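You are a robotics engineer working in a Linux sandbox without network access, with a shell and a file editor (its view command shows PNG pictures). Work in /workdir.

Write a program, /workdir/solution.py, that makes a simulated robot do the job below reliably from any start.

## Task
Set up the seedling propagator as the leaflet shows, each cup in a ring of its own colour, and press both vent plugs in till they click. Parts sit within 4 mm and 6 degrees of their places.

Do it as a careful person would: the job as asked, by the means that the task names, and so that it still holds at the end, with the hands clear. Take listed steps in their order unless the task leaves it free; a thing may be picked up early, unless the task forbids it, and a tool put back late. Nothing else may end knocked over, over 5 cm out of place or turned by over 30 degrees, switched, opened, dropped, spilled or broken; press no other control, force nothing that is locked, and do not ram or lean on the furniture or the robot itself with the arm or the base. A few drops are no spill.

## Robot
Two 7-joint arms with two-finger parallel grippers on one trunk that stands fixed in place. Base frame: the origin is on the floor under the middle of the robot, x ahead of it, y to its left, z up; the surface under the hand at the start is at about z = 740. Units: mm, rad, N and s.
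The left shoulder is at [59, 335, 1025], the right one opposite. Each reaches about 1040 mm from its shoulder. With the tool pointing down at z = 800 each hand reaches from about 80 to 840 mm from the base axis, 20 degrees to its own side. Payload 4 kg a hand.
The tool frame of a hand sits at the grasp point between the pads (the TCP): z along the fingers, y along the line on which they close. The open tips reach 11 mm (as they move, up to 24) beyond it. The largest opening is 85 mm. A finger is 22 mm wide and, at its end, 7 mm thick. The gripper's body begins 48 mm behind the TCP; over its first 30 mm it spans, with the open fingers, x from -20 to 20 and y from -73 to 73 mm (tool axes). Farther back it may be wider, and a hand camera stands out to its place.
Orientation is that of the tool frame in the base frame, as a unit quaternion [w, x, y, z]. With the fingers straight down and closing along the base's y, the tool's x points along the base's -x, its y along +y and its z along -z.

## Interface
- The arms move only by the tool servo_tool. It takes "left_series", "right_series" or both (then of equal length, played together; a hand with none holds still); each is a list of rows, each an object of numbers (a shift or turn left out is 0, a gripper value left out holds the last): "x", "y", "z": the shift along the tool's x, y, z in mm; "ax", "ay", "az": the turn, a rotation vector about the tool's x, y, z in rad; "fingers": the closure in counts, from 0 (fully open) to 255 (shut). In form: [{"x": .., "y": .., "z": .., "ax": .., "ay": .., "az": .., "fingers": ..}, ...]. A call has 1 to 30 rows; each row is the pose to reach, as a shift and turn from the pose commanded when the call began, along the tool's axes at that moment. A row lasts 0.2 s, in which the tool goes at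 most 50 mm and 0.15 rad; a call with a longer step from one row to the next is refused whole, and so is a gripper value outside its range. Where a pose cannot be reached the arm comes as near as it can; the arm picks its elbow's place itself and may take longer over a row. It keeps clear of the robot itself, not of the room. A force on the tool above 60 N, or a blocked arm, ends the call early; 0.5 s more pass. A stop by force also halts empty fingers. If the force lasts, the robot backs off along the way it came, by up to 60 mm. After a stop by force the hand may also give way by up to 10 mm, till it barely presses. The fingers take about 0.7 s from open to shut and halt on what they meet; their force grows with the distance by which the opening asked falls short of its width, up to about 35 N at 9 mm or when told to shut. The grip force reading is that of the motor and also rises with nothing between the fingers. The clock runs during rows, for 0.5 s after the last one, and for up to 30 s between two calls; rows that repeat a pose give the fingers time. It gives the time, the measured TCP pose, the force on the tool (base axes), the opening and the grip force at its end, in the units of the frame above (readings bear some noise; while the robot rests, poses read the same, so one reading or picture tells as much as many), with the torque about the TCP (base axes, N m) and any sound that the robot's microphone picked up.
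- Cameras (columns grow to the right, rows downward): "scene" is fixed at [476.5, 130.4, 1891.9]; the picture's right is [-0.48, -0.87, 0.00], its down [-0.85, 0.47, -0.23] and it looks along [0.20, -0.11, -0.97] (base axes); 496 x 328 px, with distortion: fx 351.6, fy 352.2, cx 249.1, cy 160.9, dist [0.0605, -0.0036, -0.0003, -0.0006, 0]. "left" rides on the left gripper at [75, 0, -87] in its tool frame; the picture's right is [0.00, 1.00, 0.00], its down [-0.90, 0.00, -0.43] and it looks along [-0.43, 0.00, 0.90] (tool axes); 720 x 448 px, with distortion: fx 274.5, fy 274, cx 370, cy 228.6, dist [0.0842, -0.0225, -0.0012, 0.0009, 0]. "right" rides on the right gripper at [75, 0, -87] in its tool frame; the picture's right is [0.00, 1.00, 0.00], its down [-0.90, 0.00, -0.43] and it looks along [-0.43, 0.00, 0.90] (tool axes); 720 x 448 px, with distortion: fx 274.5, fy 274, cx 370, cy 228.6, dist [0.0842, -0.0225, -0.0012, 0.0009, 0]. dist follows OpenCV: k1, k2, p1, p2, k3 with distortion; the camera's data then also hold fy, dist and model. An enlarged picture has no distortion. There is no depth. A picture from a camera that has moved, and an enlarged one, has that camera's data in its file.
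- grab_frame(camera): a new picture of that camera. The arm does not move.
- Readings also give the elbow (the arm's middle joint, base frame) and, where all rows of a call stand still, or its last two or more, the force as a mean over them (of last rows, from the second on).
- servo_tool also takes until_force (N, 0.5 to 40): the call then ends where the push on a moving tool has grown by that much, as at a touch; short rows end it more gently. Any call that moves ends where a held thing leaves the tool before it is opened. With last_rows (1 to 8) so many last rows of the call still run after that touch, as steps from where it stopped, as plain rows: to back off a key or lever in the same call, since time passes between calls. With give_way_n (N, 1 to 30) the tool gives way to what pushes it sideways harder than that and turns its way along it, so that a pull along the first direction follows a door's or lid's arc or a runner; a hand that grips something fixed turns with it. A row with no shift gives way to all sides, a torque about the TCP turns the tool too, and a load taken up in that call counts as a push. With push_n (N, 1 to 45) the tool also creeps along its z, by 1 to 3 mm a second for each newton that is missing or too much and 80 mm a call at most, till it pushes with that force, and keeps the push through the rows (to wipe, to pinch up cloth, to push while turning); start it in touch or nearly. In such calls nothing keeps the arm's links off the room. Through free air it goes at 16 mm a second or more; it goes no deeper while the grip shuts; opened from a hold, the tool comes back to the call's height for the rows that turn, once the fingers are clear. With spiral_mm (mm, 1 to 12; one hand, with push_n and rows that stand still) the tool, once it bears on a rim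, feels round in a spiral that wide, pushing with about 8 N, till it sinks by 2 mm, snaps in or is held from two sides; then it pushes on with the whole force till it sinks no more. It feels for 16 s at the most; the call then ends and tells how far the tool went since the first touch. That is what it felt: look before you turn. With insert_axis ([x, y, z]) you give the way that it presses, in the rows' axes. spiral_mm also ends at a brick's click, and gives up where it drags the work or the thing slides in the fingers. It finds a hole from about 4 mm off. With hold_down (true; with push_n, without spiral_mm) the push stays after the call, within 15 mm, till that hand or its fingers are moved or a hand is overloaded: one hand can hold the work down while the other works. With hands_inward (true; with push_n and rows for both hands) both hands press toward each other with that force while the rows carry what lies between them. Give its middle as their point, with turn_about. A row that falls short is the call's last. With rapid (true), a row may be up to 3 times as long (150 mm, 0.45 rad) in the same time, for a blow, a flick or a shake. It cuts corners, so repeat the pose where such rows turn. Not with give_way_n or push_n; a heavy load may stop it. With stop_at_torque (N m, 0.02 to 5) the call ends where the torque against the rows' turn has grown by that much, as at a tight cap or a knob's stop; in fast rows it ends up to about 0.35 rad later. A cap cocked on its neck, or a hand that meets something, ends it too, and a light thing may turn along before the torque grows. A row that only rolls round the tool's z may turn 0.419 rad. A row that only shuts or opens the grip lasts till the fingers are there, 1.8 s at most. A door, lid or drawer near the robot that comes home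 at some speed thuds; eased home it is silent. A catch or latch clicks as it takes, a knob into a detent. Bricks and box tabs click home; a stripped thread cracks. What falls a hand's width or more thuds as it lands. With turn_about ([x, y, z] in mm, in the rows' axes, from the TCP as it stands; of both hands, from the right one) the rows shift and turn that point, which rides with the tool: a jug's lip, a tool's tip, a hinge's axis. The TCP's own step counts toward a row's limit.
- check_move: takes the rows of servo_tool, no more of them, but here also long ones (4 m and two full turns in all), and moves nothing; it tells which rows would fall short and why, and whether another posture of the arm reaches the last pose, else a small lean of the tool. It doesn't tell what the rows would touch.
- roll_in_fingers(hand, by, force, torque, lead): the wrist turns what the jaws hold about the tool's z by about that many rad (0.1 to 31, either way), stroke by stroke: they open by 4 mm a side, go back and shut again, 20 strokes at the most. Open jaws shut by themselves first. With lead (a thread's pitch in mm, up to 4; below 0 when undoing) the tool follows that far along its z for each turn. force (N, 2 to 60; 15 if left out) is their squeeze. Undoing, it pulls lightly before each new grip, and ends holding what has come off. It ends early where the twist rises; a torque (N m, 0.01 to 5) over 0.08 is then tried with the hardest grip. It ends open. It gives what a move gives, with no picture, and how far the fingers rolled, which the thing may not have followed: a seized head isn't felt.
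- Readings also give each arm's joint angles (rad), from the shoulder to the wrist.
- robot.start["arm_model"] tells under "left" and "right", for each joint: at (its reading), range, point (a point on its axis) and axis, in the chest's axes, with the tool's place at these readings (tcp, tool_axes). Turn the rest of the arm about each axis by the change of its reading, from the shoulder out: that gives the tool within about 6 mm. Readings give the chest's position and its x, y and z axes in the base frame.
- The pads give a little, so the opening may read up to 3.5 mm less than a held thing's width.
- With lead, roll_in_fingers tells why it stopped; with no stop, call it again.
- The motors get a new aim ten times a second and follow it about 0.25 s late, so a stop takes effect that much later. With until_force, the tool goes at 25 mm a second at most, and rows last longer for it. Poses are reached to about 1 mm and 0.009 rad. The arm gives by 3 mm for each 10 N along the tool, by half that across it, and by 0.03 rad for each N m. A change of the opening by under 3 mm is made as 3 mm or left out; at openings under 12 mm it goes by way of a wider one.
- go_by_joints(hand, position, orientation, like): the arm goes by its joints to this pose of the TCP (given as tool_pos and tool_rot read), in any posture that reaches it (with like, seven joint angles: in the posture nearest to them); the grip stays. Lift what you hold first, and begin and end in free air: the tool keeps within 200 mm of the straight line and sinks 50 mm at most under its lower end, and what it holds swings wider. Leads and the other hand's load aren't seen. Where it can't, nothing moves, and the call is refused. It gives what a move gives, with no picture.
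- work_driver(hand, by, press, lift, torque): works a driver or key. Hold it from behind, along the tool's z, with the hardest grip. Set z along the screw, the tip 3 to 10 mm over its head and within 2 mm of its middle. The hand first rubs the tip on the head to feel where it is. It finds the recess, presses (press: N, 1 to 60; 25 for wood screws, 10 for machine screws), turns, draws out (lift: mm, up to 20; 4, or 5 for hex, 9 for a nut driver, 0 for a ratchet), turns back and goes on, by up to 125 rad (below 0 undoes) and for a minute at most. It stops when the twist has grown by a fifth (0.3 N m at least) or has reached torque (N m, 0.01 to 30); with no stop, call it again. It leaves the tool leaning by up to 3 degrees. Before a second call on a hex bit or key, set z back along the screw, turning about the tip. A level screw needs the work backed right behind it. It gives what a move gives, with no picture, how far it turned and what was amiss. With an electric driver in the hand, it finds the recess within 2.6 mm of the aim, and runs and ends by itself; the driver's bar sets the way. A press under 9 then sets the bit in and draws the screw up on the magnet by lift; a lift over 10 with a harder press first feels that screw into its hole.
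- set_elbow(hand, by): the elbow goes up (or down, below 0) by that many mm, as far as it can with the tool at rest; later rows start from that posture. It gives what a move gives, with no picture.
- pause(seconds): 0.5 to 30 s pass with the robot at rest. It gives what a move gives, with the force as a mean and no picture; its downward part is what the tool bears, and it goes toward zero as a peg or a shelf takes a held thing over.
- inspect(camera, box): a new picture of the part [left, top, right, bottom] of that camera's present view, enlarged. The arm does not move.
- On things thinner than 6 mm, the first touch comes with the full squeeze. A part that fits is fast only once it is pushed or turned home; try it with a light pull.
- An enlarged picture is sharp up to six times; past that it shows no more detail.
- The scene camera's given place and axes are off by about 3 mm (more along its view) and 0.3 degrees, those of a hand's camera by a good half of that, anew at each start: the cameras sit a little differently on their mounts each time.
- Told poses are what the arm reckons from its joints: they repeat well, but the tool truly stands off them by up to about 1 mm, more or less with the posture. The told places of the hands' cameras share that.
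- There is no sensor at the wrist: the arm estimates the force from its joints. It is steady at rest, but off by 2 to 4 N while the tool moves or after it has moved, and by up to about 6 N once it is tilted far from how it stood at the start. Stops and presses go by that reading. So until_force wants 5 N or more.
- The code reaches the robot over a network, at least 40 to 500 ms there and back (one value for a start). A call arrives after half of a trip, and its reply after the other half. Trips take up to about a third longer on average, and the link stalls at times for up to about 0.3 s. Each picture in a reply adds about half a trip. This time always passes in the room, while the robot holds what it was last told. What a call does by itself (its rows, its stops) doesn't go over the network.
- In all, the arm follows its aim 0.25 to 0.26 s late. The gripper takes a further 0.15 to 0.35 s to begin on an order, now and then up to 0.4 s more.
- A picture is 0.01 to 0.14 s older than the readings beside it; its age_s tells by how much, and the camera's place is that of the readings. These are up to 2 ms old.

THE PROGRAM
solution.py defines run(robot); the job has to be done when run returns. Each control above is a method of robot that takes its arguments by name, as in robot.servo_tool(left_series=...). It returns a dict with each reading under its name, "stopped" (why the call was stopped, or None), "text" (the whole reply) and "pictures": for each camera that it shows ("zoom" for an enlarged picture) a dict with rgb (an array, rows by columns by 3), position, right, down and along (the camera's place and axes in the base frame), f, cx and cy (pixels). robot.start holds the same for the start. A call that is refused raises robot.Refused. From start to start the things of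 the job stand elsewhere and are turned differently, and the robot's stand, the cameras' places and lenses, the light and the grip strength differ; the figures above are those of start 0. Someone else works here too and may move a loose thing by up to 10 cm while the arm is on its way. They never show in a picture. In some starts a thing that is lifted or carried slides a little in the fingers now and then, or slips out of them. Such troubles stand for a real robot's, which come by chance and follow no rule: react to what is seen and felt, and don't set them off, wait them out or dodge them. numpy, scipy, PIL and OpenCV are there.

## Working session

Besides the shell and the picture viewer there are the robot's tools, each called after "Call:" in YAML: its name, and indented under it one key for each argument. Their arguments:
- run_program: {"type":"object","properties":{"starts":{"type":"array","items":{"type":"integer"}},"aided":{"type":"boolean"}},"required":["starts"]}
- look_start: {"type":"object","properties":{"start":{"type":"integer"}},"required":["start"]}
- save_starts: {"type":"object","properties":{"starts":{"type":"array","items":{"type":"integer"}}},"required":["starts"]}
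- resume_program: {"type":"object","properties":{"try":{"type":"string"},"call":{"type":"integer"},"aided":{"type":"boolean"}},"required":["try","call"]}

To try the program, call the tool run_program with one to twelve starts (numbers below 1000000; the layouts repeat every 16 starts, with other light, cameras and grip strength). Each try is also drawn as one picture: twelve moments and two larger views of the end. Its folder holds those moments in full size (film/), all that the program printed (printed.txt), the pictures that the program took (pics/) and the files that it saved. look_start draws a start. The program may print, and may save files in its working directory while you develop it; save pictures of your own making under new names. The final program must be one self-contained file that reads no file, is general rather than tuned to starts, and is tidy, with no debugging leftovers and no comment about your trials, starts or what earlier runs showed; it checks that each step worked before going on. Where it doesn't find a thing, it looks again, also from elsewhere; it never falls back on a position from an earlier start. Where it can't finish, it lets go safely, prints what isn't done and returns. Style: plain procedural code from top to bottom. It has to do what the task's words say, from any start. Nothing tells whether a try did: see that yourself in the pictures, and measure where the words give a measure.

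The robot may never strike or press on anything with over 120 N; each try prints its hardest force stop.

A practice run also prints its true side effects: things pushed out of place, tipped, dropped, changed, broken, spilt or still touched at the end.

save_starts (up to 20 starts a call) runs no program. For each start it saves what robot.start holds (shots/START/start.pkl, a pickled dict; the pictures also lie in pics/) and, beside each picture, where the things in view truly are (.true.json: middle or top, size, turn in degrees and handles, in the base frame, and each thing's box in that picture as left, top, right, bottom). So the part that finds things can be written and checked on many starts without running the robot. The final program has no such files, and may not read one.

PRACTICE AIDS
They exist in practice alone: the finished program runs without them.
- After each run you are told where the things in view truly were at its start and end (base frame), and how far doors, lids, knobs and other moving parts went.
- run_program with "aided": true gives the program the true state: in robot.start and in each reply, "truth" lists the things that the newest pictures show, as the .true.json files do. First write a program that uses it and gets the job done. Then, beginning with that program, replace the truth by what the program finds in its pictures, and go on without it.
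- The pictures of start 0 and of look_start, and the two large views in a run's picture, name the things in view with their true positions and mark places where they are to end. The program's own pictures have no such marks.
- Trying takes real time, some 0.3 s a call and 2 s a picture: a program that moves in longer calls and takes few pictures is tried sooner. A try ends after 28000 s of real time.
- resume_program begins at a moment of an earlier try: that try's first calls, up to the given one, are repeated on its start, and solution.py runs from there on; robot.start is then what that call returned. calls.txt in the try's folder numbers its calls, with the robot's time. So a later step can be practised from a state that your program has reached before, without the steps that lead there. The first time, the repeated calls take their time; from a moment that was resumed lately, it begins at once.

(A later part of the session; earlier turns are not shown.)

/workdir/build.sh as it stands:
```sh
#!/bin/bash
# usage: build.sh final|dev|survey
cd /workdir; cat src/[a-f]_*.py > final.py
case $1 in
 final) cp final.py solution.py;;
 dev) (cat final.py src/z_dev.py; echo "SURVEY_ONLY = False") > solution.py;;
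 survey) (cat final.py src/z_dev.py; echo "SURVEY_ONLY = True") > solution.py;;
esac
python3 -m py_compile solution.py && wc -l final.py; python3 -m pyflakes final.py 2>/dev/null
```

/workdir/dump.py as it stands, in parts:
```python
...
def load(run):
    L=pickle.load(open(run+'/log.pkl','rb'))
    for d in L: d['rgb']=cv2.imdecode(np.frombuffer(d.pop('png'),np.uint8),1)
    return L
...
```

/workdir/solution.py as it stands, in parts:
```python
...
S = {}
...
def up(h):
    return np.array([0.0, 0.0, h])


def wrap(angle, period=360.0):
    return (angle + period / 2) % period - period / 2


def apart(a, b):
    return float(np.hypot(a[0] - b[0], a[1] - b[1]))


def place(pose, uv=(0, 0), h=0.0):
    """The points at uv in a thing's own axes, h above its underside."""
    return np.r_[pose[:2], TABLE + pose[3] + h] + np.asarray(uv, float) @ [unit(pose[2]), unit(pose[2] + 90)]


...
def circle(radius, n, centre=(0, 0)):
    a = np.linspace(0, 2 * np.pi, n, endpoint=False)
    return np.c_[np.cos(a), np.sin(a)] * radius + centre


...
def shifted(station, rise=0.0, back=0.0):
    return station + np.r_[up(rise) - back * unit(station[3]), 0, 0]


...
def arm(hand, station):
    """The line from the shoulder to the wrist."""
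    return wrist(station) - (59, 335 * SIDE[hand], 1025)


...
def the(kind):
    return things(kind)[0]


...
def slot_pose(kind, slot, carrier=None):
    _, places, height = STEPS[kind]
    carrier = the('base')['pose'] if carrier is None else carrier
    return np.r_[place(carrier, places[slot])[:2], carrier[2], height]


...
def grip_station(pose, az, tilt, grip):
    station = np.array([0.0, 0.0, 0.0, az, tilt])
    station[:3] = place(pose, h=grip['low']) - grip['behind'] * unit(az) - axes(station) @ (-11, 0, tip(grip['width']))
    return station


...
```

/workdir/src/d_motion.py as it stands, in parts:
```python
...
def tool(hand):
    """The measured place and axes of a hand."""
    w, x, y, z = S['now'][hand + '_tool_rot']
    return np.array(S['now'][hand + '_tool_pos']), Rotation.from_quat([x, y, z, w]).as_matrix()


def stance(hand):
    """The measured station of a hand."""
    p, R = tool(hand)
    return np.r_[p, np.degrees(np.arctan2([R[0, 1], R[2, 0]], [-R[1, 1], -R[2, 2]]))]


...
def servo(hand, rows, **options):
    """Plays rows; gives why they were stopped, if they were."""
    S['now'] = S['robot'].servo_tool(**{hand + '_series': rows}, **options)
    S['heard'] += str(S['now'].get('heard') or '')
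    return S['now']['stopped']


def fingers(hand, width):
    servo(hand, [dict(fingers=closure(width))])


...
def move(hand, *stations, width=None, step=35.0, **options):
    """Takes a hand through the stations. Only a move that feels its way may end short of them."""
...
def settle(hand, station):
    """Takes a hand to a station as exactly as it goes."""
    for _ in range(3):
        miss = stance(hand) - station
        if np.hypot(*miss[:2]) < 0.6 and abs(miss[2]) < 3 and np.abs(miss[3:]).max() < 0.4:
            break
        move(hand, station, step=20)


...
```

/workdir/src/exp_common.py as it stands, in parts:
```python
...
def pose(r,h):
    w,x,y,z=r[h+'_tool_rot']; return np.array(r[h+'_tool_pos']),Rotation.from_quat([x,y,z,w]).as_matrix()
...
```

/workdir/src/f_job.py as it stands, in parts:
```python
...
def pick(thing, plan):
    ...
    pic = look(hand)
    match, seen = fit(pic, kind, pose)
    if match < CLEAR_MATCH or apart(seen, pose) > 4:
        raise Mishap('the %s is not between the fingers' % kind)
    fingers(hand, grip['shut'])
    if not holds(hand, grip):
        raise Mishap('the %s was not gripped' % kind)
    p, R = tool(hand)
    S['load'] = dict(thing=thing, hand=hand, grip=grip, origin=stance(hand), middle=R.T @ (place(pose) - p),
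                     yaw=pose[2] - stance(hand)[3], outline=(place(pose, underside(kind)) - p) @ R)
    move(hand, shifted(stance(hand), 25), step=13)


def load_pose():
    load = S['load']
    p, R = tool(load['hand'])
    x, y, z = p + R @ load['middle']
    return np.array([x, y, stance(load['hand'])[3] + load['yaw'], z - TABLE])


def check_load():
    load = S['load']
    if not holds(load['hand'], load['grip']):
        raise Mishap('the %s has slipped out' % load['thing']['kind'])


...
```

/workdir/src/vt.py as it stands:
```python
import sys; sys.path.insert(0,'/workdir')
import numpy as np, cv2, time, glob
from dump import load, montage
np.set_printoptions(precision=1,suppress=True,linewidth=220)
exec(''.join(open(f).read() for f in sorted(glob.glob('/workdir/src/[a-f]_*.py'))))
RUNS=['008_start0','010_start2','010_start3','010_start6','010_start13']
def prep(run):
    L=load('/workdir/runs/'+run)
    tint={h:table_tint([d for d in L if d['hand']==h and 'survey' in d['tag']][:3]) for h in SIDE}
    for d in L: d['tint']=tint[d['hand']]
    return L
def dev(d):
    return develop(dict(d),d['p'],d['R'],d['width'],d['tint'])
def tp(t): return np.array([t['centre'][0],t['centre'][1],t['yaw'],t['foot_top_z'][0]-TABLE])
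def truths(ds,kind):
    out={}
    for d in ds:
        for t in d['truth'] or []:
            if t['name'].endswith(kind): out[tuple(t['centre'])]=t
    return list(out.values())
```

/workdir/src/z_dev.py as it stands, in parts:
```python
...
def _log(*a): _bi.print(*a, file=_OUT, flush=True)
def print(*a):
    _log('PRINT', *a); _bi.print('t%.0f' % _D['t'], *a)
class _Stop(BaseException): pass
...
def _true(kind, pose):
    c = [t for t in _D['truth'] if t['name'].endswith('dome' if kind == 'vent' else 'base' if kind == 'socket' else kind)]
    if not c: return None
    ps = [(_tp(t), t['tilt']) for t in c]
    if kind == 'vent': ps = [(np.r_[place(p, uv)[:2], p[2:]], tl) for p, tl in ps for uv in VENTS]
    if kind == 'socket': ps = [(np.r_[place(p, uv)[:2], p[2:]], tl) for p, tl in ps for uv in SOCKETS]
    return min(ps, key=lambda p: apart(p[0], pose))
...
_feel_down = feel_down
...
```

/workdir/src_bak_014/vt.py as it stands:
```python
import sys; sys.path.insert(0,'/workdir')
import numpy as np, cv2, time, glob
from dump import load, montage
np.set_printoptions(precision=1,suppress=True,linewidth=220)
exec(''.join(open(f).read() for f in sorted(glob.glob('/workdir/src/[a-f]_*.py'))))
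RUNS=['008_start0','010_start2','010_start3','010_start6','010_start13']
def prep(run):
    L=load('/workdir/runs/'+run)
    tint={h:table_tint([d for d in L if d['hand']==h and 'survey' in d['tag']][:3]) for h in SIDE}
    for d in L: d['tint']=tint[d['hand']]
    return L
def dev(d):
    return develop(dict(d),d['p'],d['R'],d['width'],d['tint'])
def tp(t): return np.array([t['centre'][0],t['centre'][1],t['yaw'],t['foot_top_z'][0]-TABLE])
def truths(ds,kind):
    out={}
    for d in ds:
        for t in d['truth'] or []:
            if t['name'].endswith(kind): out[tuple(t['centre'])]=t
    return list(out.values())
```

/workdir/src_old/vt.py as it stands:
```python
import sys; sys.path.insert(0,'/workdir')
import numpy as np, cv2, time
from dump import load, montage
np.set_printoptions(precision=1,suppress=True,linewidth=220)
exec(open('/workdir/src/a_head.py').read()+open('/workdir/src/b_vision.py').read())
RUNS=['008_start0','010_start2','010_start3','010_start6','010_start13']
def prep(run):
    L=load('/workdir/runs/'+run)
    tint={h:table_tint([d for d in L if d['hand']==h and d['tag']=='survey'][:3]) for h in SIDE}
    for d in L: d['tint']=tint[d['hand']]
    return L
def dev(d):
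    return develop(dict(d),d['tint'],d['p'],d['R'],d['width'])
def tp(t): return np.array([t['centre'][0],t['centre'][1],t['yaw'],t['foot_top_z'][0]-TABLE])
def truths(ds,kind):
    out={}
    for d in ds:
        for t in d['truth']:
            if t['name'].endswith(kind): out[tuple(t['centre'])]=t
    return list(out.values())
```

```bash
cd /workdir; f=runs/016_start41/log.txt; n=$(grep -an "PLAN plug" $f | head -2 | tail -1 | cut -d: -f1); grep -an "PLAN plug\|PRINT" $f | cut -c1-200; grep -a "FELT4.*plug" runs/01[456]*/log.txt | sed 's/runs.//; s/.log.txt: */ /' | cut -c1-110; python3 - <<'E'
import pickle
L=pickle.load(open('/workdir/runs/016_start41/log.pkl','rb'))
for t in L[-20]['truth']:
    if 'plug' in t['name'] or 'dome' in t['name']: print(t)
E
```

```text
167:PRINT Looking again, as the deck is not between the fingers
446:PLAN plug [605.   12.5   0.    0. ] -> [823.9  82.4 -90.1 125. ] effort 2.0 left [-28.1  35. ] [-17.  35.] 26 0.2s
479:PRINT Looking again, as the plug does not sit in its place
494:PLAN plug [ 675. -165.    0.    0.] -> [822.5  80.  -90.  125. ] effort 2.0 left [-36.5  35. ] [-17.2  35. ] 26 0.2s
539:PRINT Looking again, as no fitting plug was found
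554:PRINT Looking again, as no fitting plug was found
570:PRINT Looking again, as no way was found to move the plug
586:PRINT Looking again, as no fitting plug was found
602:PRINT Looking again, as no fitting plug was found
618:PRINT Looking again, as no fitting plug was found
635:PRINT Not done: 1 plug(s) not fitted
636:PRINT calls 398 elbow-wall 154 cpu 149 vent plug TILT 35 at [975.0, 918.0, 11.0]
014_start22 FELT4 short -0.3 miss [0.5 0.7] plug true off [1. 0.] yaw 0 z 128 tilt 0
014_start22 FELT4 short -0.0 miss [-0.7  0.3] plug true off [0. 1.] yaw 0 z 128 tilt 0
014_start29 FELT4 short -0.9 miss [ 0.  -0.5] plug true off [0. 0.] yaw 0 z 127 tilt 0
014_start29 FELT4 short 0.6 miss [0.1 0.3] plug true off [0. 0.] yaw 0 z 129 tilt 0
015_start32 FELT4 short -0.8 miss [-0.4  0. ] plug true off [0. 0.] yaw 0 z 127 tilt 1
015_start32 FELT4 short -0.6 miss [ 0.3 -0.2] plug true off [0. 0.] yaw 0 z 127 tilt 0
015_start33 FELT4 short -0.4 miss [ 0.2 -0.5] plug true off [0. 1.] yaw 0 z 128 tilt 0
015_start33 FELT4 short -0.9 miss [ 0.3 -0.4] plug true off [0. 0.] yaw 0 z 127 tilt 1
015_start34 FELT4 short 0.3 miss [-0.7 -0.2] plug true off [-1.  0.] yaw 0 z 128 tilt 1
015_start34 FELT4 short -1.0 miss [-0.  -0.4] plug true off [0. 0.] yaw 0 z 127 tilt 1
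015_start35 FELT4 short 0.1 miss [-0.5  0.4] plug true off [0. 0.] yaw 0 z 128 tilt 0
015_start35 FELT4 short -0.5 miss [0.3 0.5] plug true off [-1.  1.] yaw 0 z 128 tilt 1
015_start36 FELT4 short -0.1 miss [-0.1  0.7] plug true off [-1.6  1. ] yaw 0 z 128 tilt 1
015_start36 FELT4 short -0.6 miss [ 0.7 -0.5] plug true off [ 0.6 -0. ] yaw 0 z 127 tilt 1
015_start37 FELT4 short -0.3 miss [-0.1  0.2] plug true off [0. 1.] yaw 0 z 128 tilt 1
015_start37 FELT4 short -0.0 miss [-0.4  0.5] plug true off [0. 0.] yaw 0 z 128 tilt 1
015_start39 FELT4 short 0.6 miss [-0.3  0.6] plug true off [1.3 0. ] yaw 0 z 128 tilt 1
015_start39 FELT4 short 0.1 miss [0.3 0.2] plug true off [0.7 1. ] yaw 0 z 128 tilt 0
016_start41 FELT4 short -0.2 miss [ 0.5 -0.6] plug true off [ 1. -1.] yaw 0 z 128 tilt 0
016_start41 FELT4 short 0.1 miss [-0.1 -0.2] plug true off [ 1. -1.] yaw 0 z 128 tilt 1
016_start43 FELT4 short 1.5 miss [0.6 0.4] plug true off [1.3 1. ] yaw 0 z 129 tilt 0
016_start43 FELT4 short 0.5 miss [-0.8  0.8] plug true off [-0.3 -0. ] yaw 0 z 128 tilt 1
016_start44 FELT4 short -0.1 miss [-0.3 -0.6] plug true off [0. 0.] yaw 0 z 128 tilt 0
016_start44 FELT4 short -0.2 miss [-0.   0.1] plug true off [1. 1.] yaw 0 z 128 tilt 0
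016_start45 FELT4 short 0.4 miss [0.6 0.4] plug true off [1. 1.] yaw 0 z 128 tilt 1
016_start45 FELT4 short -0.6 miss [-0.2 -0.7] plug true off [-0.7 -1. ] yaw 0 z 128 tilt 0
016_start46 FELT4 short -0.6 miss [-0.8 -0. ] plug true off [ 0. -1.] yaw 0 z 127 tilt 0
016_start46 FELT4 short 0.3 miss [0.  0.1] plug true off [0. 1.] yaw 0 z 128 tilt 0
016_start47 FELT4 short 0.3 miss [ 0.2 -0.2] plug true off [0. 0.] yaw 0 z 128 tilt 0
016_start47 FELT4 short 0.4 miss [ 0.4 -0.2] plug true off [ 0. -1.] yaw 0 z 128 tilt 1
016_start48 FELT4 short -0.6 miss [0.3 0.1] plug true off [0. 0.] yaw 0 z 127 tilt 0
016_start48 FELT4 short 0.1 miss [0.  0.1] plug true off [-0.9  0.9] yaw 0 z 128 tilt 0
016_start49 FELT4 short -0.1 miss [0.4 0. ] plug true off [0. 0.] yaw 0 z 128 tilt 1
016_start49 FELT4 short -0.4 miss [-0.6  0.6] plug true off [1. 0.] yaw 0 z 127 tilt 1
016_start50 FELT4 short -0.8 miss [-0.1  0.3] plug true off [ 1.3 -1. ] yaw 0 z 126 tilt 5
016_start50 FELT4 short -1.1 miss [-0.   0.7] plug true off [-0.3 -0. ] yaw 0 z 127 tilt 0
{'name': 'clear dome', 'centre': [822.0, 5.0, 823.0], 'size': [250.0, 180.0, 131.0], 'yaw': 90.0, 'tilt': 0, 'foot_top_z': [758.0, 889.0]}
{'name': 'vent plug', 'centre': [975.0, 918.0, 11.0], 'size': [26.0, 26.0, 19.0], 'yaw': -97.0, 'tilt': 35, 'foot_top_z': [-7.0, 30.0]}
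{'name': 'vent plug', 'centre': [822.0, 80.0, 874.0], 'size': [26.0, 26.0, 19.0], 'yaw': -175.0, 'tilt': 0, 'foot_top_z': [864.0, 883.0]}
```

```bash
cd /workdir; cat > src/t13.py <<'E'
exec(open('/workdir/src/vt.py').read())
import pickle,re
for f in sorted(glob.glob('runs/01[456]*/log.pkl')):
    L=pickle.load(open(f,'rb'))
    idx=[i for i,d in enumerate(L) if d['tag'].startswith('aim') and d['tag'].endswith('dome')]
    if not idx: continue
    a=L[idx[-1]]; b=[d for d in L[:idx[-1]] if d['tag'].startswith('pick')][-1]
    u=a['R']@b['R'].T@np.array([0,0,1.])
    t=[t for t in a['truth'] if 'dome' in t['name']][0]
    print(f[5:16],'tilt pick %.2f aim %.2f'%(b['tilt'],a['tilt']),'underside shift by hand turn',-110*u[:2],'true tilt',t['tilt'],t['foot_top_z'],t['centre'])
E
python3 src/t13.py
```

```text
014_start22 tilt pick 40.04 aim 39.99 underside shift by hand turn [-0.1  0.1] true tilt 0 [847.0, 979.0] [774.0, -142.0, 913.0]
014_start29 tilt pick 39.88 aim 40.13 underside shift by hand turn [0.5 0. ] true tilt 0 [848.0, 981.0] [824.0, 54.0, 915.0]
015_start32 tilt pick 39.69 aim 40.24 underside shift by hand turn [ 1.  -0.5] true tilt 1 [847.0, 980.0] [775.0, -45.0, 914.0]
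015_start33 tilt pick 40.10 aim 39.99 underside shift by hand turn [-0.2 -0.3] true tilt 0 [848.0, 980.0] [769.0, -48.0, 914.0]
015_start34 tilt pick 34.91 aim 35.17 underside shift by hand turn [ 0.5 -0.3] true tilt 0 [847.0, 980.0] [774.0, 5.0, 914.0]
015_start35 tilt pick 34.95 aim 34.91 underside shift by hand turn [-0.1 -0.4] true tilt 0 [847.0, 979.0] [774.0, 5.0, 913.0]
015_start36 tilt pick 50.17 aim 50.06 underside shift by hand turn [-0.2 -0.8] true tilt 0 [848.0, 981.0] [824.0, -98.0, 914.0]
015_start37 tilt pick 40.13 aim 40.24 underside shift by hand turn [0.2 0.1] true tilt 0 [848.0, 980.0] [774.0, -46.0, 914.0]
015_start39 tilt pick 49.97 aim 49.90 underside shift by hand turn [-0.1  0.6] true tilt 0 [847.0, 979.0] [827.0, -93.0, 913.0]
016_start41 tilt pick 40.30 aim 40.24 underside shift by hand turn [-0.1  0.6] true tilt 0 [846.0, 979.0] [825.0, 6.0, 912.0]
016_start43 tilt pick 44.95 aim 45.13 underside shift by hand turn [ 0.4 -0.1] true tilt 0 [847.0, 980.0] [777.0, -97.0, 914.0]
016_start44 tilt pick 54.93 aim 54.92 underside shift by hand turn [-0.   0.3] true tilt 0 [847.0, 979.0] [775.0, -147.0, 913.0]
016_start45 tilt pick 39.77 aim 40.39 underside shift by hand turn [1.2 0.1] true tilt 1 [846.0, 979.0] [821.0, 56.0, 912.0]
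016_start46 tilt pick 44.96 aim 44.56 underside shift by hand turn [-0.8 -0.4] true tilt 0 [846.0, 979.0] [771.0, -99.0, 913.0]
016_start47 tilt pick 39.73 aim 40.24 underside shift by hand turn [ 1.  -0.5] true tilt 1 [847.0, 980.0] [776.0, -42.0, 913.0]
016_start48 tilt pick 39.92 aim 40.13 underside shift by hand turn [ 0.4 -0.6] true tilt 0 [848.0, 980.0] [773.0, -45.0, 914.0]
016_start49 tilt pick 40.20 aim 40.13 underside shift by hand turn [-0.1 -0.3] true tilt 0 [847.0, 979.0] [774.0, -42.0, 913.0]
016_start50 tilt pick 34.91 aim 34.91 underside shift by hand turn [ 0.  -0.1] true tilt 0 [848.0, 980.0] [772.0, 5.0, 914.0]
```

```bash
cd /workdir; rm -rf src_bak_021; cp -r src src_bak_021; python3 - <<'E'
import re
p='src/f_job.py'; s=open(p).read()
s=s.replace("""origin=stance(hand), middle=R.T @ (place(pose) - p),
""","""origin=stance(hand), middle=R.T @ (place(pose) - p), up=R[2],
""")
s=s.replace("""    p, R = tool(load['hand'])
    load.update(middle=R.T @ (place(pose) - p), yaw=pose[2] - stance(load['hand'])[3])
""","""    p, R = tool(load['hand'])
    low = load['grip']['low']
    load.update(middle=R.T @ (place(pose, h=low) - p) - low * load['up'], yaw=pose[2] - stance(load['hand'])[3])
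""")
open(p,'w').write(s)
p='src/d_motion.py'; s=open(p).read()
s=s.replace("np.abs(miss[3:]).max() < 0.4","np.abs(miss[3:]).max() < 0.3")
open(p,'w').write(s)
E
cat > src/x_kick.py <<'E'

def _cups():
    b = [t for t in _D['truth'] if t['name'] == 'cup deck']
    if not b: return {}
    return {(t['name'][:1], t['centre'][0] > b[0]['centre'][0]): (t['yaw'], t['centre'][2]) for t in _D['truth'] if 'seedling' in t['name']}
def _note(tag, before):
    now = _cups(); d = [abs(wrap(now[k][0] - before[k][0])) for k in now if k in before]
    b = _true('base', the('base')['pose'])
    _log('EXP', tag, 'kick', max(d, default=-1), 'n', len(d), 'maxz', max([v[1] for v in now.values()], default=0), 'base', b and b[0])
_lower = lower
def lower(hand, station, kind):
    if kind == 'dome':
        move(hand, shifted(station, stance(hand)[2] - station[2])); move(hand, shifted(station, 18))
        b0 = _true('base', the('base')['pose'])[0]; st = station
        offs = [(0, 0), (3, 0), (0, 2), (-3, 0), (0, 0), (2, 0), (0, 3), (-2, 0), (0, -3), (0, -2)]
        for i in range(40):
            b = _true('base', the('base')['pose'])[0]
            if apart(b, b0) > 1.5 or abs(wrap(b[2] - b0[2], 180)) > 0.5: st = station + np.r_[b[:2] - b0[:2], 0, wrap(b[2] - b0[2], 180), 0]
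            off = offs[i % 10]; step = (4, 1.5)[i // 10 % 2]; before = _cups(); spot = st + np.r_[off, 0, 0, 0]
            settle(hand, shifted(spot, 16)); check_load()
            short = _feel_down(hand, shifted(spot, -1), step, 5); t = _true('dome', load_pose())
            f = S['now'][hand + '_ft_force']; lp = load_pose()[:2] - slot_pose('dome', 0)[:2]
            move(hand, shifted(stance(hand), spot[2] + 16 - stance(hand)[2]), step=10)
            _note('dome off %s step %s short %.0f true %s own %s' % (off, step, short, t[0][:2] - b[:2], lp), before)
        station = st
    if kind == 'plug':
        move(hand, shifted(station, stance(hand)[2] - station[2])); move(hand, shifted(station, 12))
        grip = S['load']['grip']; load = S['load']
        for i in range(12):
            end = (3, 0.5, -1)[i % 3]; off = circle(1.0, 4)[i % 4] * (i > 5); before = _cups()
            settle(hand, shifted(station + np.r_[off, 0, 0, 0], 12)); short = _feel_down(hand, shifted(station + np.r_[off, 0, 0, 0], end), 4, 5)
            t0 = _true('plug', load_pose()); fingers(hand, 34); S['now'] = S['robot'].pause(seconds=0.5); t1 = _true('plug', load_pose())
            _note('plug end %s off %s short %.1f moved %s z %s tilt %s' % (end, off, short, t1[0][:2] - t0[0][:2], t1[0][3], t1[1]), before)
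            if apart(t0[0], t1[0]) > 5: raise _Stop('plug gone')
            move(hand, station); fingers(hand, 0); move(hand, shifted(station, 12), step=10)
    _lower(hand, station, kind)
_press = press
def press(hand, like, pose):
    before = _cups(); _press(hand, like, pose); _note('press first q%s' % S['now'][hand + '_joint angles'][5], before)
    heard = S['heard']
    if 'snap' in heard:
        for i in range(5):
            top = grip_station(pose, *like[3:], dict(width=0, low=16, behind=0)); before = _cups()
            move(hand, shifted(top, 6)); _feel_down(hand, shifted(top, -8), 3, 5)
            line = arm(hand, top) * (1, 1, 0); way = up(-1) - 0.33 * line / np.linalg.norm(line); way = tool(hand)[1].T @ way / np.linalg.norm(way)
            st = servo(hand, [dict(z=0.0)] * 10, push_n=30, insert_axis=way.tolist()); q = S['now'][hand + '_joint angles'][5]
            servo(hand, [dict(zip('xyz', (-back * way).tolist())) for back in (10, 20, 20)]); _note('press again q%s %s' % (q, (st or '')[-70:-40]), before)
        move(hand, shifted(stance(hand), 35))
E
./build.sh dev; cat src/x_kick.py >> solution.py; python3 -m py_compile solution.py
```

```text
1012 final.py
```

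Call:
run_program:
  starts: [63,64,65,66,67,68,73,75,76,79]
  aided: true

```text
start 63: the program ran to its end; ended at 1035 s after 652 calls; force stops 0; side effects: none; picture: runs/022_start63/film.png
truly, at the start (base frame, mm): deck leg middle [661.0, 330.0, 762.0], turned 168.0 degrees; deck leg middle [624.0, 85.0, 762.0], turned 66.0 degrees; deck leg middle [646.0, 137.0, 762.0], turned 72.0 degrees; deck leg middle [541.0, 123.0, 762.0], turned 127.0 degrees; cup deck middle [829.0, -325.0, 756.0], turned -88.0 degrees; red seedling cup middle [534.0, -345.0, 782.0], turned -56.0 degrees; white seedling cup middle [626.0, -491.0, 782.0], turned -141.0 degrees; yellow seedling cup middle [671.0, -410.0, 782.0], turned 50.0 degrees; yellow seedling cup middle [610.0, -39.0, 782.0], turned 56.0 degrees; white seedling cup middle [655.0, -245.0, 782.0], turned -103.0 degrees; red seedling cup middle [599.0, -150.0, 782.0], turned -117.0 degrees; clear dome middle [817.0, 305.0, 805.0], turned -90.0 degrees; vent plug middle [539.0, 255.0, 749.0], turned 79.0 degrees; vent plug middle [597.0, -216.0, 749.0], turned -2.0 degrees
truly, at the end (base frame, mm): deck leg middle [707.0, 54.0, 766.0], turned 177.0 degrees; deck leg middle [833.0, -144.0, 766.0], turned 50.0 degrees; deck leg middle [833.0, 54.0, 766.0], turned 26.0 degrees; deck leg middle [707.0, -144.0, 766.0], turned 80.0 degrees; cup deck middle [771.0, -45.0, 794.0], turned -90.0 degrees; red seedling cup middle [728.0, -111.0, 791.0], turned -9.0 degrees; white seedling cup middle [812.0, -44.0, 791.0], turned -124.0 degrees; yellow seedling cup middle [813.0, -111.0, 791.0], turned 122.0 degrees; yellow seedling cup middle [730.0, 22.0, 791.0], turned 45.0 degrees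; white seedling cup middle [729.0, -44.0, 791.0], turned -88.0 degrees; red seedling cup middle [813.0, 21.0, 791.0], turned -150.0 degrees; clear dome middle [770.0, -45.0, 823.0], turned -91.0 degrees; vent plug middle [771.0, 30.0, 874.0], turned 61.0 degrees; vent plug middle [769.0, -120.0, 874.0], turned 5.0 degrees
t1034 The propagator is set up.
t1034 calls 652 elbow-wall 212 cpu 64

start 64: the program ran to its end; ended at 908 s after 586 calls; force stops 0; side effects: none; picture: runs/022_start64/film.png
truly, at the start (base frame, mm): deck leg middle [535.0, -5.0, 762.0], turned -88.0 degrees; deck leg middle [555.0, 201.0, 762.0], turned -133.0 degrees; deck leg middle [564.0, 299.0, 762.0], turned -104.0 degrees; deck leg middle [572.0, 421.0, 762.0], turned -180.0 degrees; cup deck middle [803.0, -324.0, 756.0], turned -87.0 degrees; red seedling cup middle [597.0, -274.0, 782.0], turned -106.0 degrees; white seedling cup middle [605.0, -71.0, 782.0], turned -7.0 degrees; yellow seedling cup middle [654.0, -455.0, 782.0], turned -37.0 degrees; yellow seedling cup middle [616.0, 3.0, 782.0], turned 62.0 degrees; white seedling cup middle [608.0, -201.0, 782.0], turned 110.0 degrees; red seedling cup middle [647.0, -350.0, 782.0], turned 90.0 degrees; clear dome middle [763.0, 273.0, 805.0], turned -96.0 degrees; vent plug middle [541.0, -169.0, 749.0], turned 12.0 degrees; vent plug middle [570.0, 104.0, 749.0], turned 96.0 degrees; propagator base middle [773.0, -45.0, 755.0], turned -90.0 degrees
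truly, at the end (base frame, mm): deck leg middle [709.0, -144.0, 766.0], turned -128.0 degrees; deck leg middle [834.0, -144.0, 766.0], turned -176.0 degrees; deck leg middle [834.0, 54.0, 766.0], turned -126.0 degrees; deck leg middle [708.0, 54.0, 766.0], turned 167.0 degrees; cup deck middle [771.0, -45.0, 794.0], turned -90.0 degrees; red seedling cup middle [814.0, 21.0, 791.0], turned -82.0 degrees; white seedling cup middle [813.0, -44.0, 791.0], turned -31.0 degrees; yellow seedling cup middle [813.0, -110.0, 791.0], turned 39.0 degrees; yellow seedling cup middle [729.0, 21.0, 791.0], turned 48.0 degrees; white seedling cup middle [729.0, -44.0, 791.0], turned 121.0 degrees; red seedling cup middle [728.0, -110.0, 791.0], turned 139.0 degrees; clear dome middle [770.0, -47.0, 823.0], turned -90.0 degrees; vent plug middle [796.0, -103.0, 872.0], turned -14.0 degrees; vent plug middle [769.0, 28.0, 874.0], turned 128.0 degrees; propagator base middle [771.0, -46.0, 755.0], turned -90.0 degrees; leaflet middle [1053.0, -111.0, 873.0], turned -90.0 degrees
t908 STOP plug gone
t908 calls 586 elbow-wall 190 cpu 63

start 65: the program ran to its end; ended at 1098 s after 502 calls; force stops 0; side effects: none; picture: runs/022_start65/film.png
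truly, at the start (base frame, mm): deck leg middle [621.0, 227.0, 762.0], turned -176.0 degrees; deck leg middle [640.0, 160.0, 762.0], turned -162.0 degrees; deck leg middle [622.0, 316.0, 762.0], turned -158.0 degrees; deck leg middle [546.0, 21.0, 762.0], turned 100.0 degrees; cup deck middle [879.0, -361.0, 756.0], turned 77.0 degrees; red seedling cup middle [688.0, -318.0, 782.0], turned -50.0 degrees; white seedling cup middle [586.0, -357.0, 782.0], turned -128.0 degrees; yellow seedling cup middle [568.0, -47.0, 782.0], turned 31.0 degrees; yellow seedling cup middle [581.0, -254.0, 782.0], turned 75.0 degrees; white seedling cup middle [559.0, -498.0, 782.0], turned 113.0 degrees; red seedling cup middle [678.0, -237.0, 782.0], turned 16.0 degrees; clear dome middle [798.0, 289.0, 805.0], turned -97.0 degrees; vent plug middle [598.0, 35.0, 749.0], turned 76.0 degrees; vent plug middle [589.0, -136.0, 749.0], turned 68.0 degrees
truly, at the end (base frame, mm): deck leg middle [725.0, 62.0, 766.0], turned -147.0 degrees; deck leg middle [728.0, -135.0, 766.0], turned 125.0 degrees; cup deck middle [790.0, -36.0, 789.0], turned 90.0 degrees; red seedling cup middle [749.0, -103.0, 790.0], turned -35.0 degrees; white seedling cup middle [831.0, -38.0, 786.0], turned -138.0 degrees; yellow seedling cup middle [749.0, 29.0, 790.0], turned 33.0 degrees; yellow seedling cup middle [831.0, -104.0, 786.0], turned 101.0 degrees; white seedling cup middle [757.0, -21.0, 804.0], turned 149.0 degrees; red seedling cup middle [831.0, 28.0, 786.0], turned -91.0 degrees; clear dome middle [788.0, -34.0, 823.0], turned -89.0 degrees; vent plug middle [598.0, 35.0, 749.0], turned 76.0 degrees; vent plug middle [589.0, -136.0, 749.0], turned 68.0 degrees
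t350 Looking again, as a cup has been moved
t855 Looking again, as the dome does not sit in its place
t882 Looking again, as no fitting cup was found
t921 Looking again, as no fitting cup was found
t960 Looking again, as no fitting cup was found
t1000 Looking again, as no fitting cup was found
t1040 Looking again, as no fitting cup was found
t1098 Not done: 6 cup(s) not fitted, 1 dome(s) not fitted, 2 plug(s) not fitted
t1098 calls 502 elbow-wall 150 cpu 146 deck leg TILT 82 at [852.0, 52.0, 758.0] deck leg TILT 84 at [862.0, -122.0, 758.0] cup deck TILT 5 at [790.0, -36.0, 789.0] red seedling cup TILT 5 at [749.0, -103.0, 790.0] yellow seedling cup TILT 5 at [749.0, 29.0, 790.0] white seedling cup TILT 44 at [757.0, -21.0, 804.0]

start 66: the program crashed; ended at 714 s after 441 calls; force stops 0; side effects: pg vent on the floor; picture: runs/022_start66/film.png
truly, at the start (base frame, mm): deck leg middle [642.0, 162.0, 762.0], turned 152.0 degrees; deck leg middle [596.0, 456.0, 762.0], turned 114.0 degrees; deck leg middle [624.0, 279.0, 762.0], turned 155.0 degrees; deck leg middle [595.0, 112.0, 762.0], turned -45.0 degrees; cup deck middle [913.0, -286.0, 756.0], turned -113.0 degrees; red seedling cup middle [713.0, -363.0, 782.0], turned -168.0 degrees; white seedling cup middle [630.0, -413.0, 782.0], turned -12.0 degrees; yellow seedling cup middle [563.0, -160.0, 782.0], turned 131.0 degrees; yellow seedling cup middle [581.0, -272.0, 782.0], turned -172.0 degrees; white seedling cup middle [630.0, -41.0, 782.0], turned -164.0 degrees; red seedling cup middle [722.0, -203.0, 782.0], turned 122.0 degrees; clear dome middle [764.0, 322.0, 805.0], turned -91.0 degrees; vent plug middle [538.0, 236.0, 749.0], turned 80.0 degrees; vent plug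 middle [569.0, -21.0, 749.0], turned 16.0 degrees; propagator base middle [773.0, 5.0, 755.0], turned -90.0 degrees
truly, at the end (base frame, mm): deck leg middle [823.0, -95.0, 766.0], turned 145.0 degrees; deck leg middle [830.0, 102.0, 766.0], turned 145.0 degrees; deck leg middle [697.0, -91.0, 766.0], turned -59.0 degrees; cup deck middle [764.0, 5.0, 794.0], turned -92.0 degrees; red seedling cup middle [719.0, -60.0, 791.0], turned 179.0 degrees; white seedling cup middle [721.0, 6.0, 791.0], turned 113.0 degrees; yellow seedling cup middle [723.0, 72.0, 791.0], turned -171.0 degrees; yellow seedling cup middle [756.0, -81.0, 807.0], turned -98.0 degrees; white seedling cup middle [805.0, 4.0, 791.0], turned 32.0 degrees; red seedling cup middle [808.0, 69.0, 791.0], turned 106.0 degrees; clear dome middle [759.0, 5.0, 830.0], turned -92.0 degrees; vent plug middle [765.0, 79.0, 881.0], turned 40.0 degrees; propagator base middle [763.0, 6.0, 755.0], turned -92.0 degrees; leaflet middle [1019.0, 122.0, 873.0], turned -82.0 degrees
t658 Looking again, as the left hand did not get through: stopped in row 7 (left hand): the held thing left the tool; the commanded pose is now the measured one
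t714 calls 441 elbow-wall 138 cpu 72
Traceback (most recent call last):
  File "solution.py", line 1100, in run
    try: _run(_Proxy(robot))
         ~~~~^^^^^^^^^^^^^^^
  File "solution.py", line 997, in run
    install(kind)
    ~~~~~~~^^^^^^
  File "solution.py", line 949, in install
    lower(hand, station, kind)
    ~~~~~^^^^^^^^^^^^^^^^^^^^^
  File "solution.py", line 1137, in lower
    _note('plug end %s off %s short %.1f moved %s z %s tilt %s' % (end, off, short, t1[0][:2] - t0[0][:2], t1[0][3], t1[1]), before)
                                                                                    ~~^^^
TypeError: 'NoneType' object is not subscriptable

start 67: the program ran to its end; ended at 507 s after 205 calls; force stops 0; side effects: none; picture: runs/022_start67/film.png
truly, at the start (base frame, mm): deck leg middle [634.0, 153.0, 762.0], turned -123.0 degrees; deck leg middle [602.0, 363.0, 762.0], turned 19.0 degrees; deck leg middle [647.0, 340.0, 762.0], turned 30.0 degrees; deck leg middle [503.0, 172.0, 762.0], turned -98.0 degrees; cup deck middle [871.0, -390.0, 756.0], turned 46.0 degrees; red seedling cup middle [572.0, -3.0, 782.0], turned -105.0 degrees; white seedling cup middle [563.0, -257.0, 782.0], turned 75.0 degrees; yellow seedling cup middle [619.0, -374.0, 782.0], turned -63.0 degrees; yellow seedling cup middle [736.0, -201.0, 782.0], turned 159.0 degrees; white seedling cup middle [633.0, -82.0, 782.0], turned 90.0 degrees; red seedling cup middle [652.0, -193.0, 782.0], turned -27.0 degrees; clear dome middle [790.0, 328.0, 805.0], turned -87.0 degrees; vent plug middle [565.0, 122.0, 749.0], turned -17.0 degrees; vent plug middle [576.0, -125.0, 749.0], turned -119.0 degrees; propagator base middle [773.0, 5.0, 755.0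], turned -90.0 degrees
truly, at the end (base frame, mm): deck leg middle [833.0, -93.0, 766.0], turned -134.0 degrees; deck leg middle [709.0, 105.0, 766.0], turned 17.0 degrees; deck leg middle [836.0, 104.0, 766.0], turned 33.0 degrees; deck leg middle [707.0, -92.0, 766.0], turned -145.0 degrees; cup deck middle [871.0, -390.0, 756.0], turned 46.0 degrees; red seedling cup middle [572.0, -3.0, 782.0], turned -105.0 degrees; white seedling cup middle [563.0, -257.0, 782.0], turned 75.0 degrees; yellow seedling cup middle [619.0, -374.0, 782.0], turned -63.0 degrees; yellow seedling cup middle [736.0, -201.0, 782.0], turned 159.0 degrees; white seedling cup middle [633.0, -82.0, 782.0], turned 90.0 degrees; red seedling cup middle [652.0, -193.0, 782.0], turned -27.0 degrees; clear dome middle [789.0, 327.0, 805.0], turned -87.0 degrees; vent plug middle [565.0, 122.0, 749.0], turned -17.0 degrees; vent plug middle [576.0, -125.0, 749.0], turned -119.0 degrees
t175 Looking again, as the leg does not sit in its place
t234 Looking again, as something is in the way at the leg
t290 Looking again, as something is in the way at the leg
t346 Looking again, as something is in the way at the leg
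t403 Looking again, as something is in the way at the leg
t460 Looking again, as something is in the way at the leg
t507 Not done: 1 leg(s) not fitted, 1 deck(s) not fitted, 6 cup(s) not fitted, 1 dome(s) not fitted, 2 plug(s) not fitted
t507 calls 205 elbow-wall 268 cpu 153

start 68: the program ran to its end; ended at 1053 s after 671 calls; force stops 0; side effects: none; picture: runs/022_start68/film.png
truly, at the start (base frame, mm): deck leg middle [573.0, -174.0, 762.0], turned 50.0 degrees; deck leg middle [727.0, 70.0, 762.0], turned -167.0 degrees; deck leg middle [664.0, -51.0, 762.0], turned -14.0 degrees; deck leg middle [607.0, 45.0, 762.0], turned -58.0 degrees; cup deck middle [849.0, -394.0, 756.0], turned 89.0 degrees; red seedling cup middle [683.0, -503.0, 782.0], turned -66.0 degrees; white seedling cup middle [706.0, -412.0, 782.0], turned -111.0 degrees; yellow seedling cup middle [647.0, -129.0, 782.0], turned 114.0 degrees; yellow seedling cup middle [671.0, -207.0, 782.0], turned -68.0 degrees; white seedling cup middle [670.0, -321.0, 782.0], turned 88.0 degrees; red seedling cup middle [609.0, -399.0, 782.0], turned 11.0 degrees; clear dome middle [804.0, 270.0, 805.0], turned -68.0 degrees; vent plug middle [611.0, -269.0, 749.0], turned -26.0 degrees; vent plug middle [628.0, 184.0, 749.0], turned -158.0 degrees
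truly, at the end (base frame, mm): deck leg middle [759.0, -195.0, 766.0], turned 28.0 degrees; deck leg middle [758.0, 3.0, 766.0], turned -151.0 degrees; deck leg middle [884.0, 4.0, 766.0], turned -69.0 degrees; cup deck middle [821.0, -95.0, 794.0], turned 90.0 degrees; red seedling cup middle [779.0, -162.0, 791.0], turned -10.0 degrees; white seedling cup middle [864.0, -95.0, 791.0], turned -69.0 degrees; yellow seedling cup middle [780.0, -29.0, 791.0], turned 104.0 degrees; yellow seedling cup middle [864.0, -162.0, 791.0], turned -48.0 degrees; white seedling cup middle [780.0, -96.0, 791.0], turned 104.0 degrees; red seedling cup middle [863.0, -28.0, 791.0], turned 13.0 degrees; clear dome middle [823.0, -94.0, 823.0], turned -90.0 degrees; vent plug middle [823.0, -169.0, 874.0], turned -22.0 degrees; vent plug middle [823.0, -19.0, 874.0], turned -169.0 degrees
t1053 The propagator is set up.
t1053 calls 671 elbow-wall 243 cpu 63

start 73: the program ran to its end; ended at 1142 s after 693 calls; force stops 0; side effects: none; picture: runs/022_start73/film.png
truly, at the start (base frame, mm): deck leg middle [671.0, 174.0, 762.0], turned 106.0 degrees; deck leg middle [679.0, 300.0, 762.0], turned 83.0 degrees; deck leg middle [632.0, 215.0, 762.0], turned -4.0 degrees; deck leg middle [582.0, 97.0, 762.0], turned -132.0 degrees; cup deck middle [872.0, -285.0, 756.0], turned -102.0 degrees; red seedling cup middle [716.0, -384.0, 782.0], turned -55.0 degrees; white seedling cup middle [651.0, 87.0, 782.0], turned -62.0 degrees; yellow seedling cup middle [608.0, -384.0, 782.0], turned 7.0 degrees; yellow seedling cup middle [715.0, -263.0, 782.0], turned -38.0 degrees; white seedling cup middle [615.0, -245.0, 782.0], turned -89.0 degrees; red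 seedling cup middle [641.0, -50.0, 782.0], turned -178.0 degrees; clear dome middle [835.0, 325.0, 805.0], turned 75.0 degrees; vent plug middle [604.0, 12.0, 749.0], turned -16.0 degrees; vent plug middle [674.0, -166.0, 749.0], turned 166.0 degrees
truly, at the end (base frame, mm): deck leg middle [757.0, -92.0, 766.0], turned 109.0 degrees; deck leg middle [759.0, 106.0, 766.0], turned 88.0 degrees; deck leg middle [885.0, 105.0, 766.0], turned -9.0 degrees; deck leg middle [883.0, -93.0, 766.0], turned -128.0 degrees; cup deck middle [820.0, 7.0, 794.0], turned -90.0 degrees; red seedling cup middle [777.0, -59.0, 791.0], turned -2.0 degrees; white seedling cup middle [863.0, 7.0, 791.0], turned -41.0 degrees; yellow seedling cup middle [861.0, -60.0, 791.0], turned 59.0 degrees; yellow seedling cup middle [778.0, 74.0, 791.0], turned -36.0 degrees; white seedling cup middle [779.0, 8.0, 791.0], turned -77.0 degrees; red seedling cup middle [863.0, 74.0, 791.0], turned 166.0 degrees; clear dome middle [823.0, 6.0, 823.0], turned 90.0 degrees; vent plug middle [823.0, 81.0, 874.0], turned -4.0 degrees; vent plug middle [822.0, -69.0, 874.0], turned 174.0 degrees
t206 Looking again, as the place for the deck does not keep still
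t1142 The propagator is set up.
t1142 calls 693 elbow-wall 207 cpu 88

start 75: the program ran to its end; ended at 1132 s after 711 calls; force stops 0; side effects: none; picture: runs/022_start75/film.png
truly, at the start (base frame, mm): deck leg middle [634.0, 6.0, 762.0], turned 113.0 degrees; deck leg middle [722.0, 71.0, 762.0], turned -101.0 degrees; deck leg middle [681.0, 154.0, 762.0], turned -80.0 degrees; deck leg middle [620.0, 122.0, 762.0], turned -113.0 degrees; cup deck middle [876.0, -469.0, 756.0], turned 92.0 degrees; red seedling cup middle [711.0, -325.0, 782.0], turned -175.0 degrees; white seedling cup middle [611.0, -97.0, 782.0], turned 168.0 degrees; yellow seedling cup middle [678.0, -532.0, 782.0], turned 23.0 degrees; yellow seedling cup middle [616.0, -276.0, 782.0], turned -124.0 degrees; white seedling cup middle [551.0, -450.0, 782.0], turned 21.0 degrees; red seedling cup middle [682.0, -428.0, 782.0], turned 95.0 degrees; clear dome middle [841.0, 276.0, 805.0], turned -114.0 degrees; vent plug middle [642.0, 252.0, 749.0], turned 114.0 degrees; vent plug middle [580.0, 196.0, 749.0], turned -67.0 degrees
truly, at the end (base frame, mm): deck leg middle [712.0, -205.0, 766.0], turned 80.0 degrees; deck leg middle [838.0, -204.0, 766.0], turned -101.0 degrees; deck leg middle [710.0, -8.0, 766.0], turned -101.0 degrees; deck leg middle [835.0, -6.0, 766.0], turned -123.0 degrees; cup deck middle [773.0, -105.0, 794.0], turned 91.0 degrees; red seedling cup middle [814.0, -38.0, 791.0], turned -49.0 degrees; white seedling cup middle [732.0, -105.0, 791.0], turned 175.0 degrees; yellow seedling cup middle [816.0, -171.0, 791.0], turned 100.0 degrees; yellow seedling cup middle [729.0, -40.0, 791.0], turned -134.0 degrees; white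 seedling cup middle [815.0, -104.0, 791.0], turned 50.0 degrees; red seedling cup middle [733.0, -172.0, 791.0], turned 177.0 degrees; clear dome middle [774.0, -104.0, 823.0], turned -90.0 degrees; vent plug middle [774.0, -29.0, 874.0], turned 150.0 degrees
t1132 The propagator is set up.
t1132 calls 711 elbow-wall 173 cpu 65

start 76: the program ran to its end; ended at 597 s after 282 calls; force stops 0; side effects: none; picture: runs/022_start76/film.png
truly, at the start (base frame, mm): deck leg middle [531.0, -295.0, 762.0], turned 166.0 degrees; deck leg middle [547.0, 242.0, 762.0], turned 11.0 degrees; deck leg middle [599.0, 127.0, 762.0], turned 166.0 degrees; deck leg middle [624.0, 308.0, 762.0], turned 117.0 degrees; cup deck middle [813.0, -420.0, 756.0], turned -90.0 degrees; red seedling cup middle [615.0, -364.0, 782.0], turned -13.0 degrees; white seedling cup middle [544.0, -585.0, 782.0], turned -84.0 degrees; yellow seedling cup middle [677.0, -562.0, 782.0], turned -57.0 degrees; yellow seedling cup middle [627.0, -469.0, 782.0], turned 6.0 degrees; white seedling cup middle [627.0, -279.0, 782.0], turned -143.0 degrees; red seedling cup middle [533.0, -367.0, 782.0], turned 147.0 degrees; clear dome middle [805.0, 226.0, 805.0], turned -95.0 degrees; vent plug middle [563.0, -208.0, 749.0], turned 114.0 degrees; vent plug middle [610.0, 31.0, 749.0], turned 82.0 degrees
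truly, at the end (base frame, mm): deck leg middle [709.0, -244.0, 766.0], turned 168.0 degrees; deck leg middle [835.0, -46.0, 766.0], turned -16.0 degrees; deck leg middle [835.0, -244.0, 766.0], turned 124.0 degrees; deck leg middle [709.0, -46.0, 766.0], turned 135.0 degrees; cup deck middle [772.0, -145.0, 794.0], turned -90.0 degrees; red seedling cup middle [814.0, -78.0, 791.0], turned -43.0 degrees; white seedling cup middle [660.0, 11.0, 763.0], turned 36.0 degrees; yellow seedling cup middle [816.0, -211.0, 791.0], turned 40.0 degrees; yellow seedling cup middle [627.0, -469.0, 782.0], turned 6.0 degrees; white seedling cup middle [814.0, -145.0, 791.0], turned -135.0 degrees; red seedling cup middle [533.0, -367.0, 782.0], turned 147.0 degrees; clear dome middle [805.0, 226.0, 805.0], turned -95.0 degrees; vent plug middle [563.0, -208.0, 749.0], turned 114.0 degrees; vent plug middle [620.0, 36.0, 749.0], turned 88.0 degrees; propagator base middle [773.0, -145.0, 755.0], turned -90.0 degrees
t298 Looking again, as the cup is not between the fingers
t356 Looking again, as the right hand did not get through: stopped in row 22 (right hand): the held thing left the tool; the commanded pose is now the measured one
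t403 Looking again, as something is in the way at the cup
t454 Looking again, as something is in the way at the cup
t504 Looking again, as something is in the way at the cup
t552 Looking again, as something is in the way at the cup
t597 Not done: 3 cup(s) not fitted, 1 dome(s) not fitted, 2 plug(s) not fitted
t597 calls 282 elbow-wall 226 cpu 145 white seedling cup TILT 77 at [660.0, 11.0, 763.0]

start 79: the program ran to its end; ended at 349 s after 144 calls; force stops 0; side effects: pg leg on the floor; picture: runs/022_start79/film.png
truly, at the start (base frame, mm): deck leg middle [661.0, 330.0, 762.0], turned 168.0 degrees; deck leg middle [624.0, 85.0, 762.0], turned 66.0 degrees; deck leg middle [646.0, 137.0, 762.0], turned 72.0 degrees; deck leg middle [541.0, 123.0, 762.0], turned 127.0 degrees; cup deck middle [829.0, -325.0, 756.0], turned -88.0 degrees; red seedling cup middle [534.0, -345.0, 782.0], turned -56.0 degrees; white seedling cup middle [626.0, -491.0, 782.0], turned -141.0 degrees; yellow seedling cup middle [671.0, -410.0, 782.0], turned 50.0 degrees; yellow seedling cup middle [610.0, -39.0, 782.0], turned 56.0 degrees; white seedling cup middle [655.0, -245.0, 782.0], turned -103.0 degrees; red seedling cup middle [599.0, -150.0, 782.0], turned -117.0 degrees; clear dome middle [817.0, 305.0, 805.0], turned -90.0 degrees; vent plug middle [539.0, 255.0, 749.0], turned 79.0 degrees; vent plug middle [597.0, -216.0, 749.0], turned -2.0 degrees; propagator base middle [773.0, -45.0, 755.0], turned -90.0 degrees
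truly, at the end (base frame, mm): deck leg middle [711.0, 55.0, 766.0], turned 177.0 degrees; deck leg middle [836.0, -143.0, 766.0], turned 58.0 degrees; deck leg middle [836.0, 54.0, 766.0], turned 30.0 degrees; cup deck middle [829.0, -325.0, 756.0], turned -88.0 degrees; red seedling cup middle [534.0, -345.0, 782.0], turned -56.0 degrees; white seedling cup middle [626.0, -491.0, 782.0], turned -141.0 degrees; yellow seedling cup middle [671.0, -410.0, 782.0], turned 50.0 degrees; yellow seedling cup middle [610.0, -39.0, 782.0], turned 56.0 degrees; white seedling cup middle [655.0, -245.0, 782.0], turned -103.0 degrees; red seedling cup middle [599.0, -150.0, 782.0], turned -117.0 degrees; clear dome middle [814.0, 305.0, 805.0], turned -90.0 degrees; vent plug middle [539.0, 255.0, 749.0], turned 79.0 degrees; vent plug middle [597.0, -216.0, 749.0], turned -2.0 degrees
t165 Looking again, as the right hand did not get through: stopped in row 7 (right hand): the held thing left the tool; the commanded pose is now the measured one
t223 Looking again, as something is in the way at the leg
t281 Looking again, as something is in the way at the leg
t338 Looking again, as something is in the way at the leg
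t342 Looking again, as there is no free way for the left hand
t344 Looking again, as there is no free way for the left hand
t344 Looking again, as there is no free way for the left hand
t344 Looking again, as there is no free way for the left hand
t349 Not done: 1 leg(s) not fitted, 1 deck(s) not fitted, 6 cup(s) not fitted, 1 dome(s) not fitted, 2 plug(s) not fitted
t349 calls 144 elbow-wall 312 cpu 92
```

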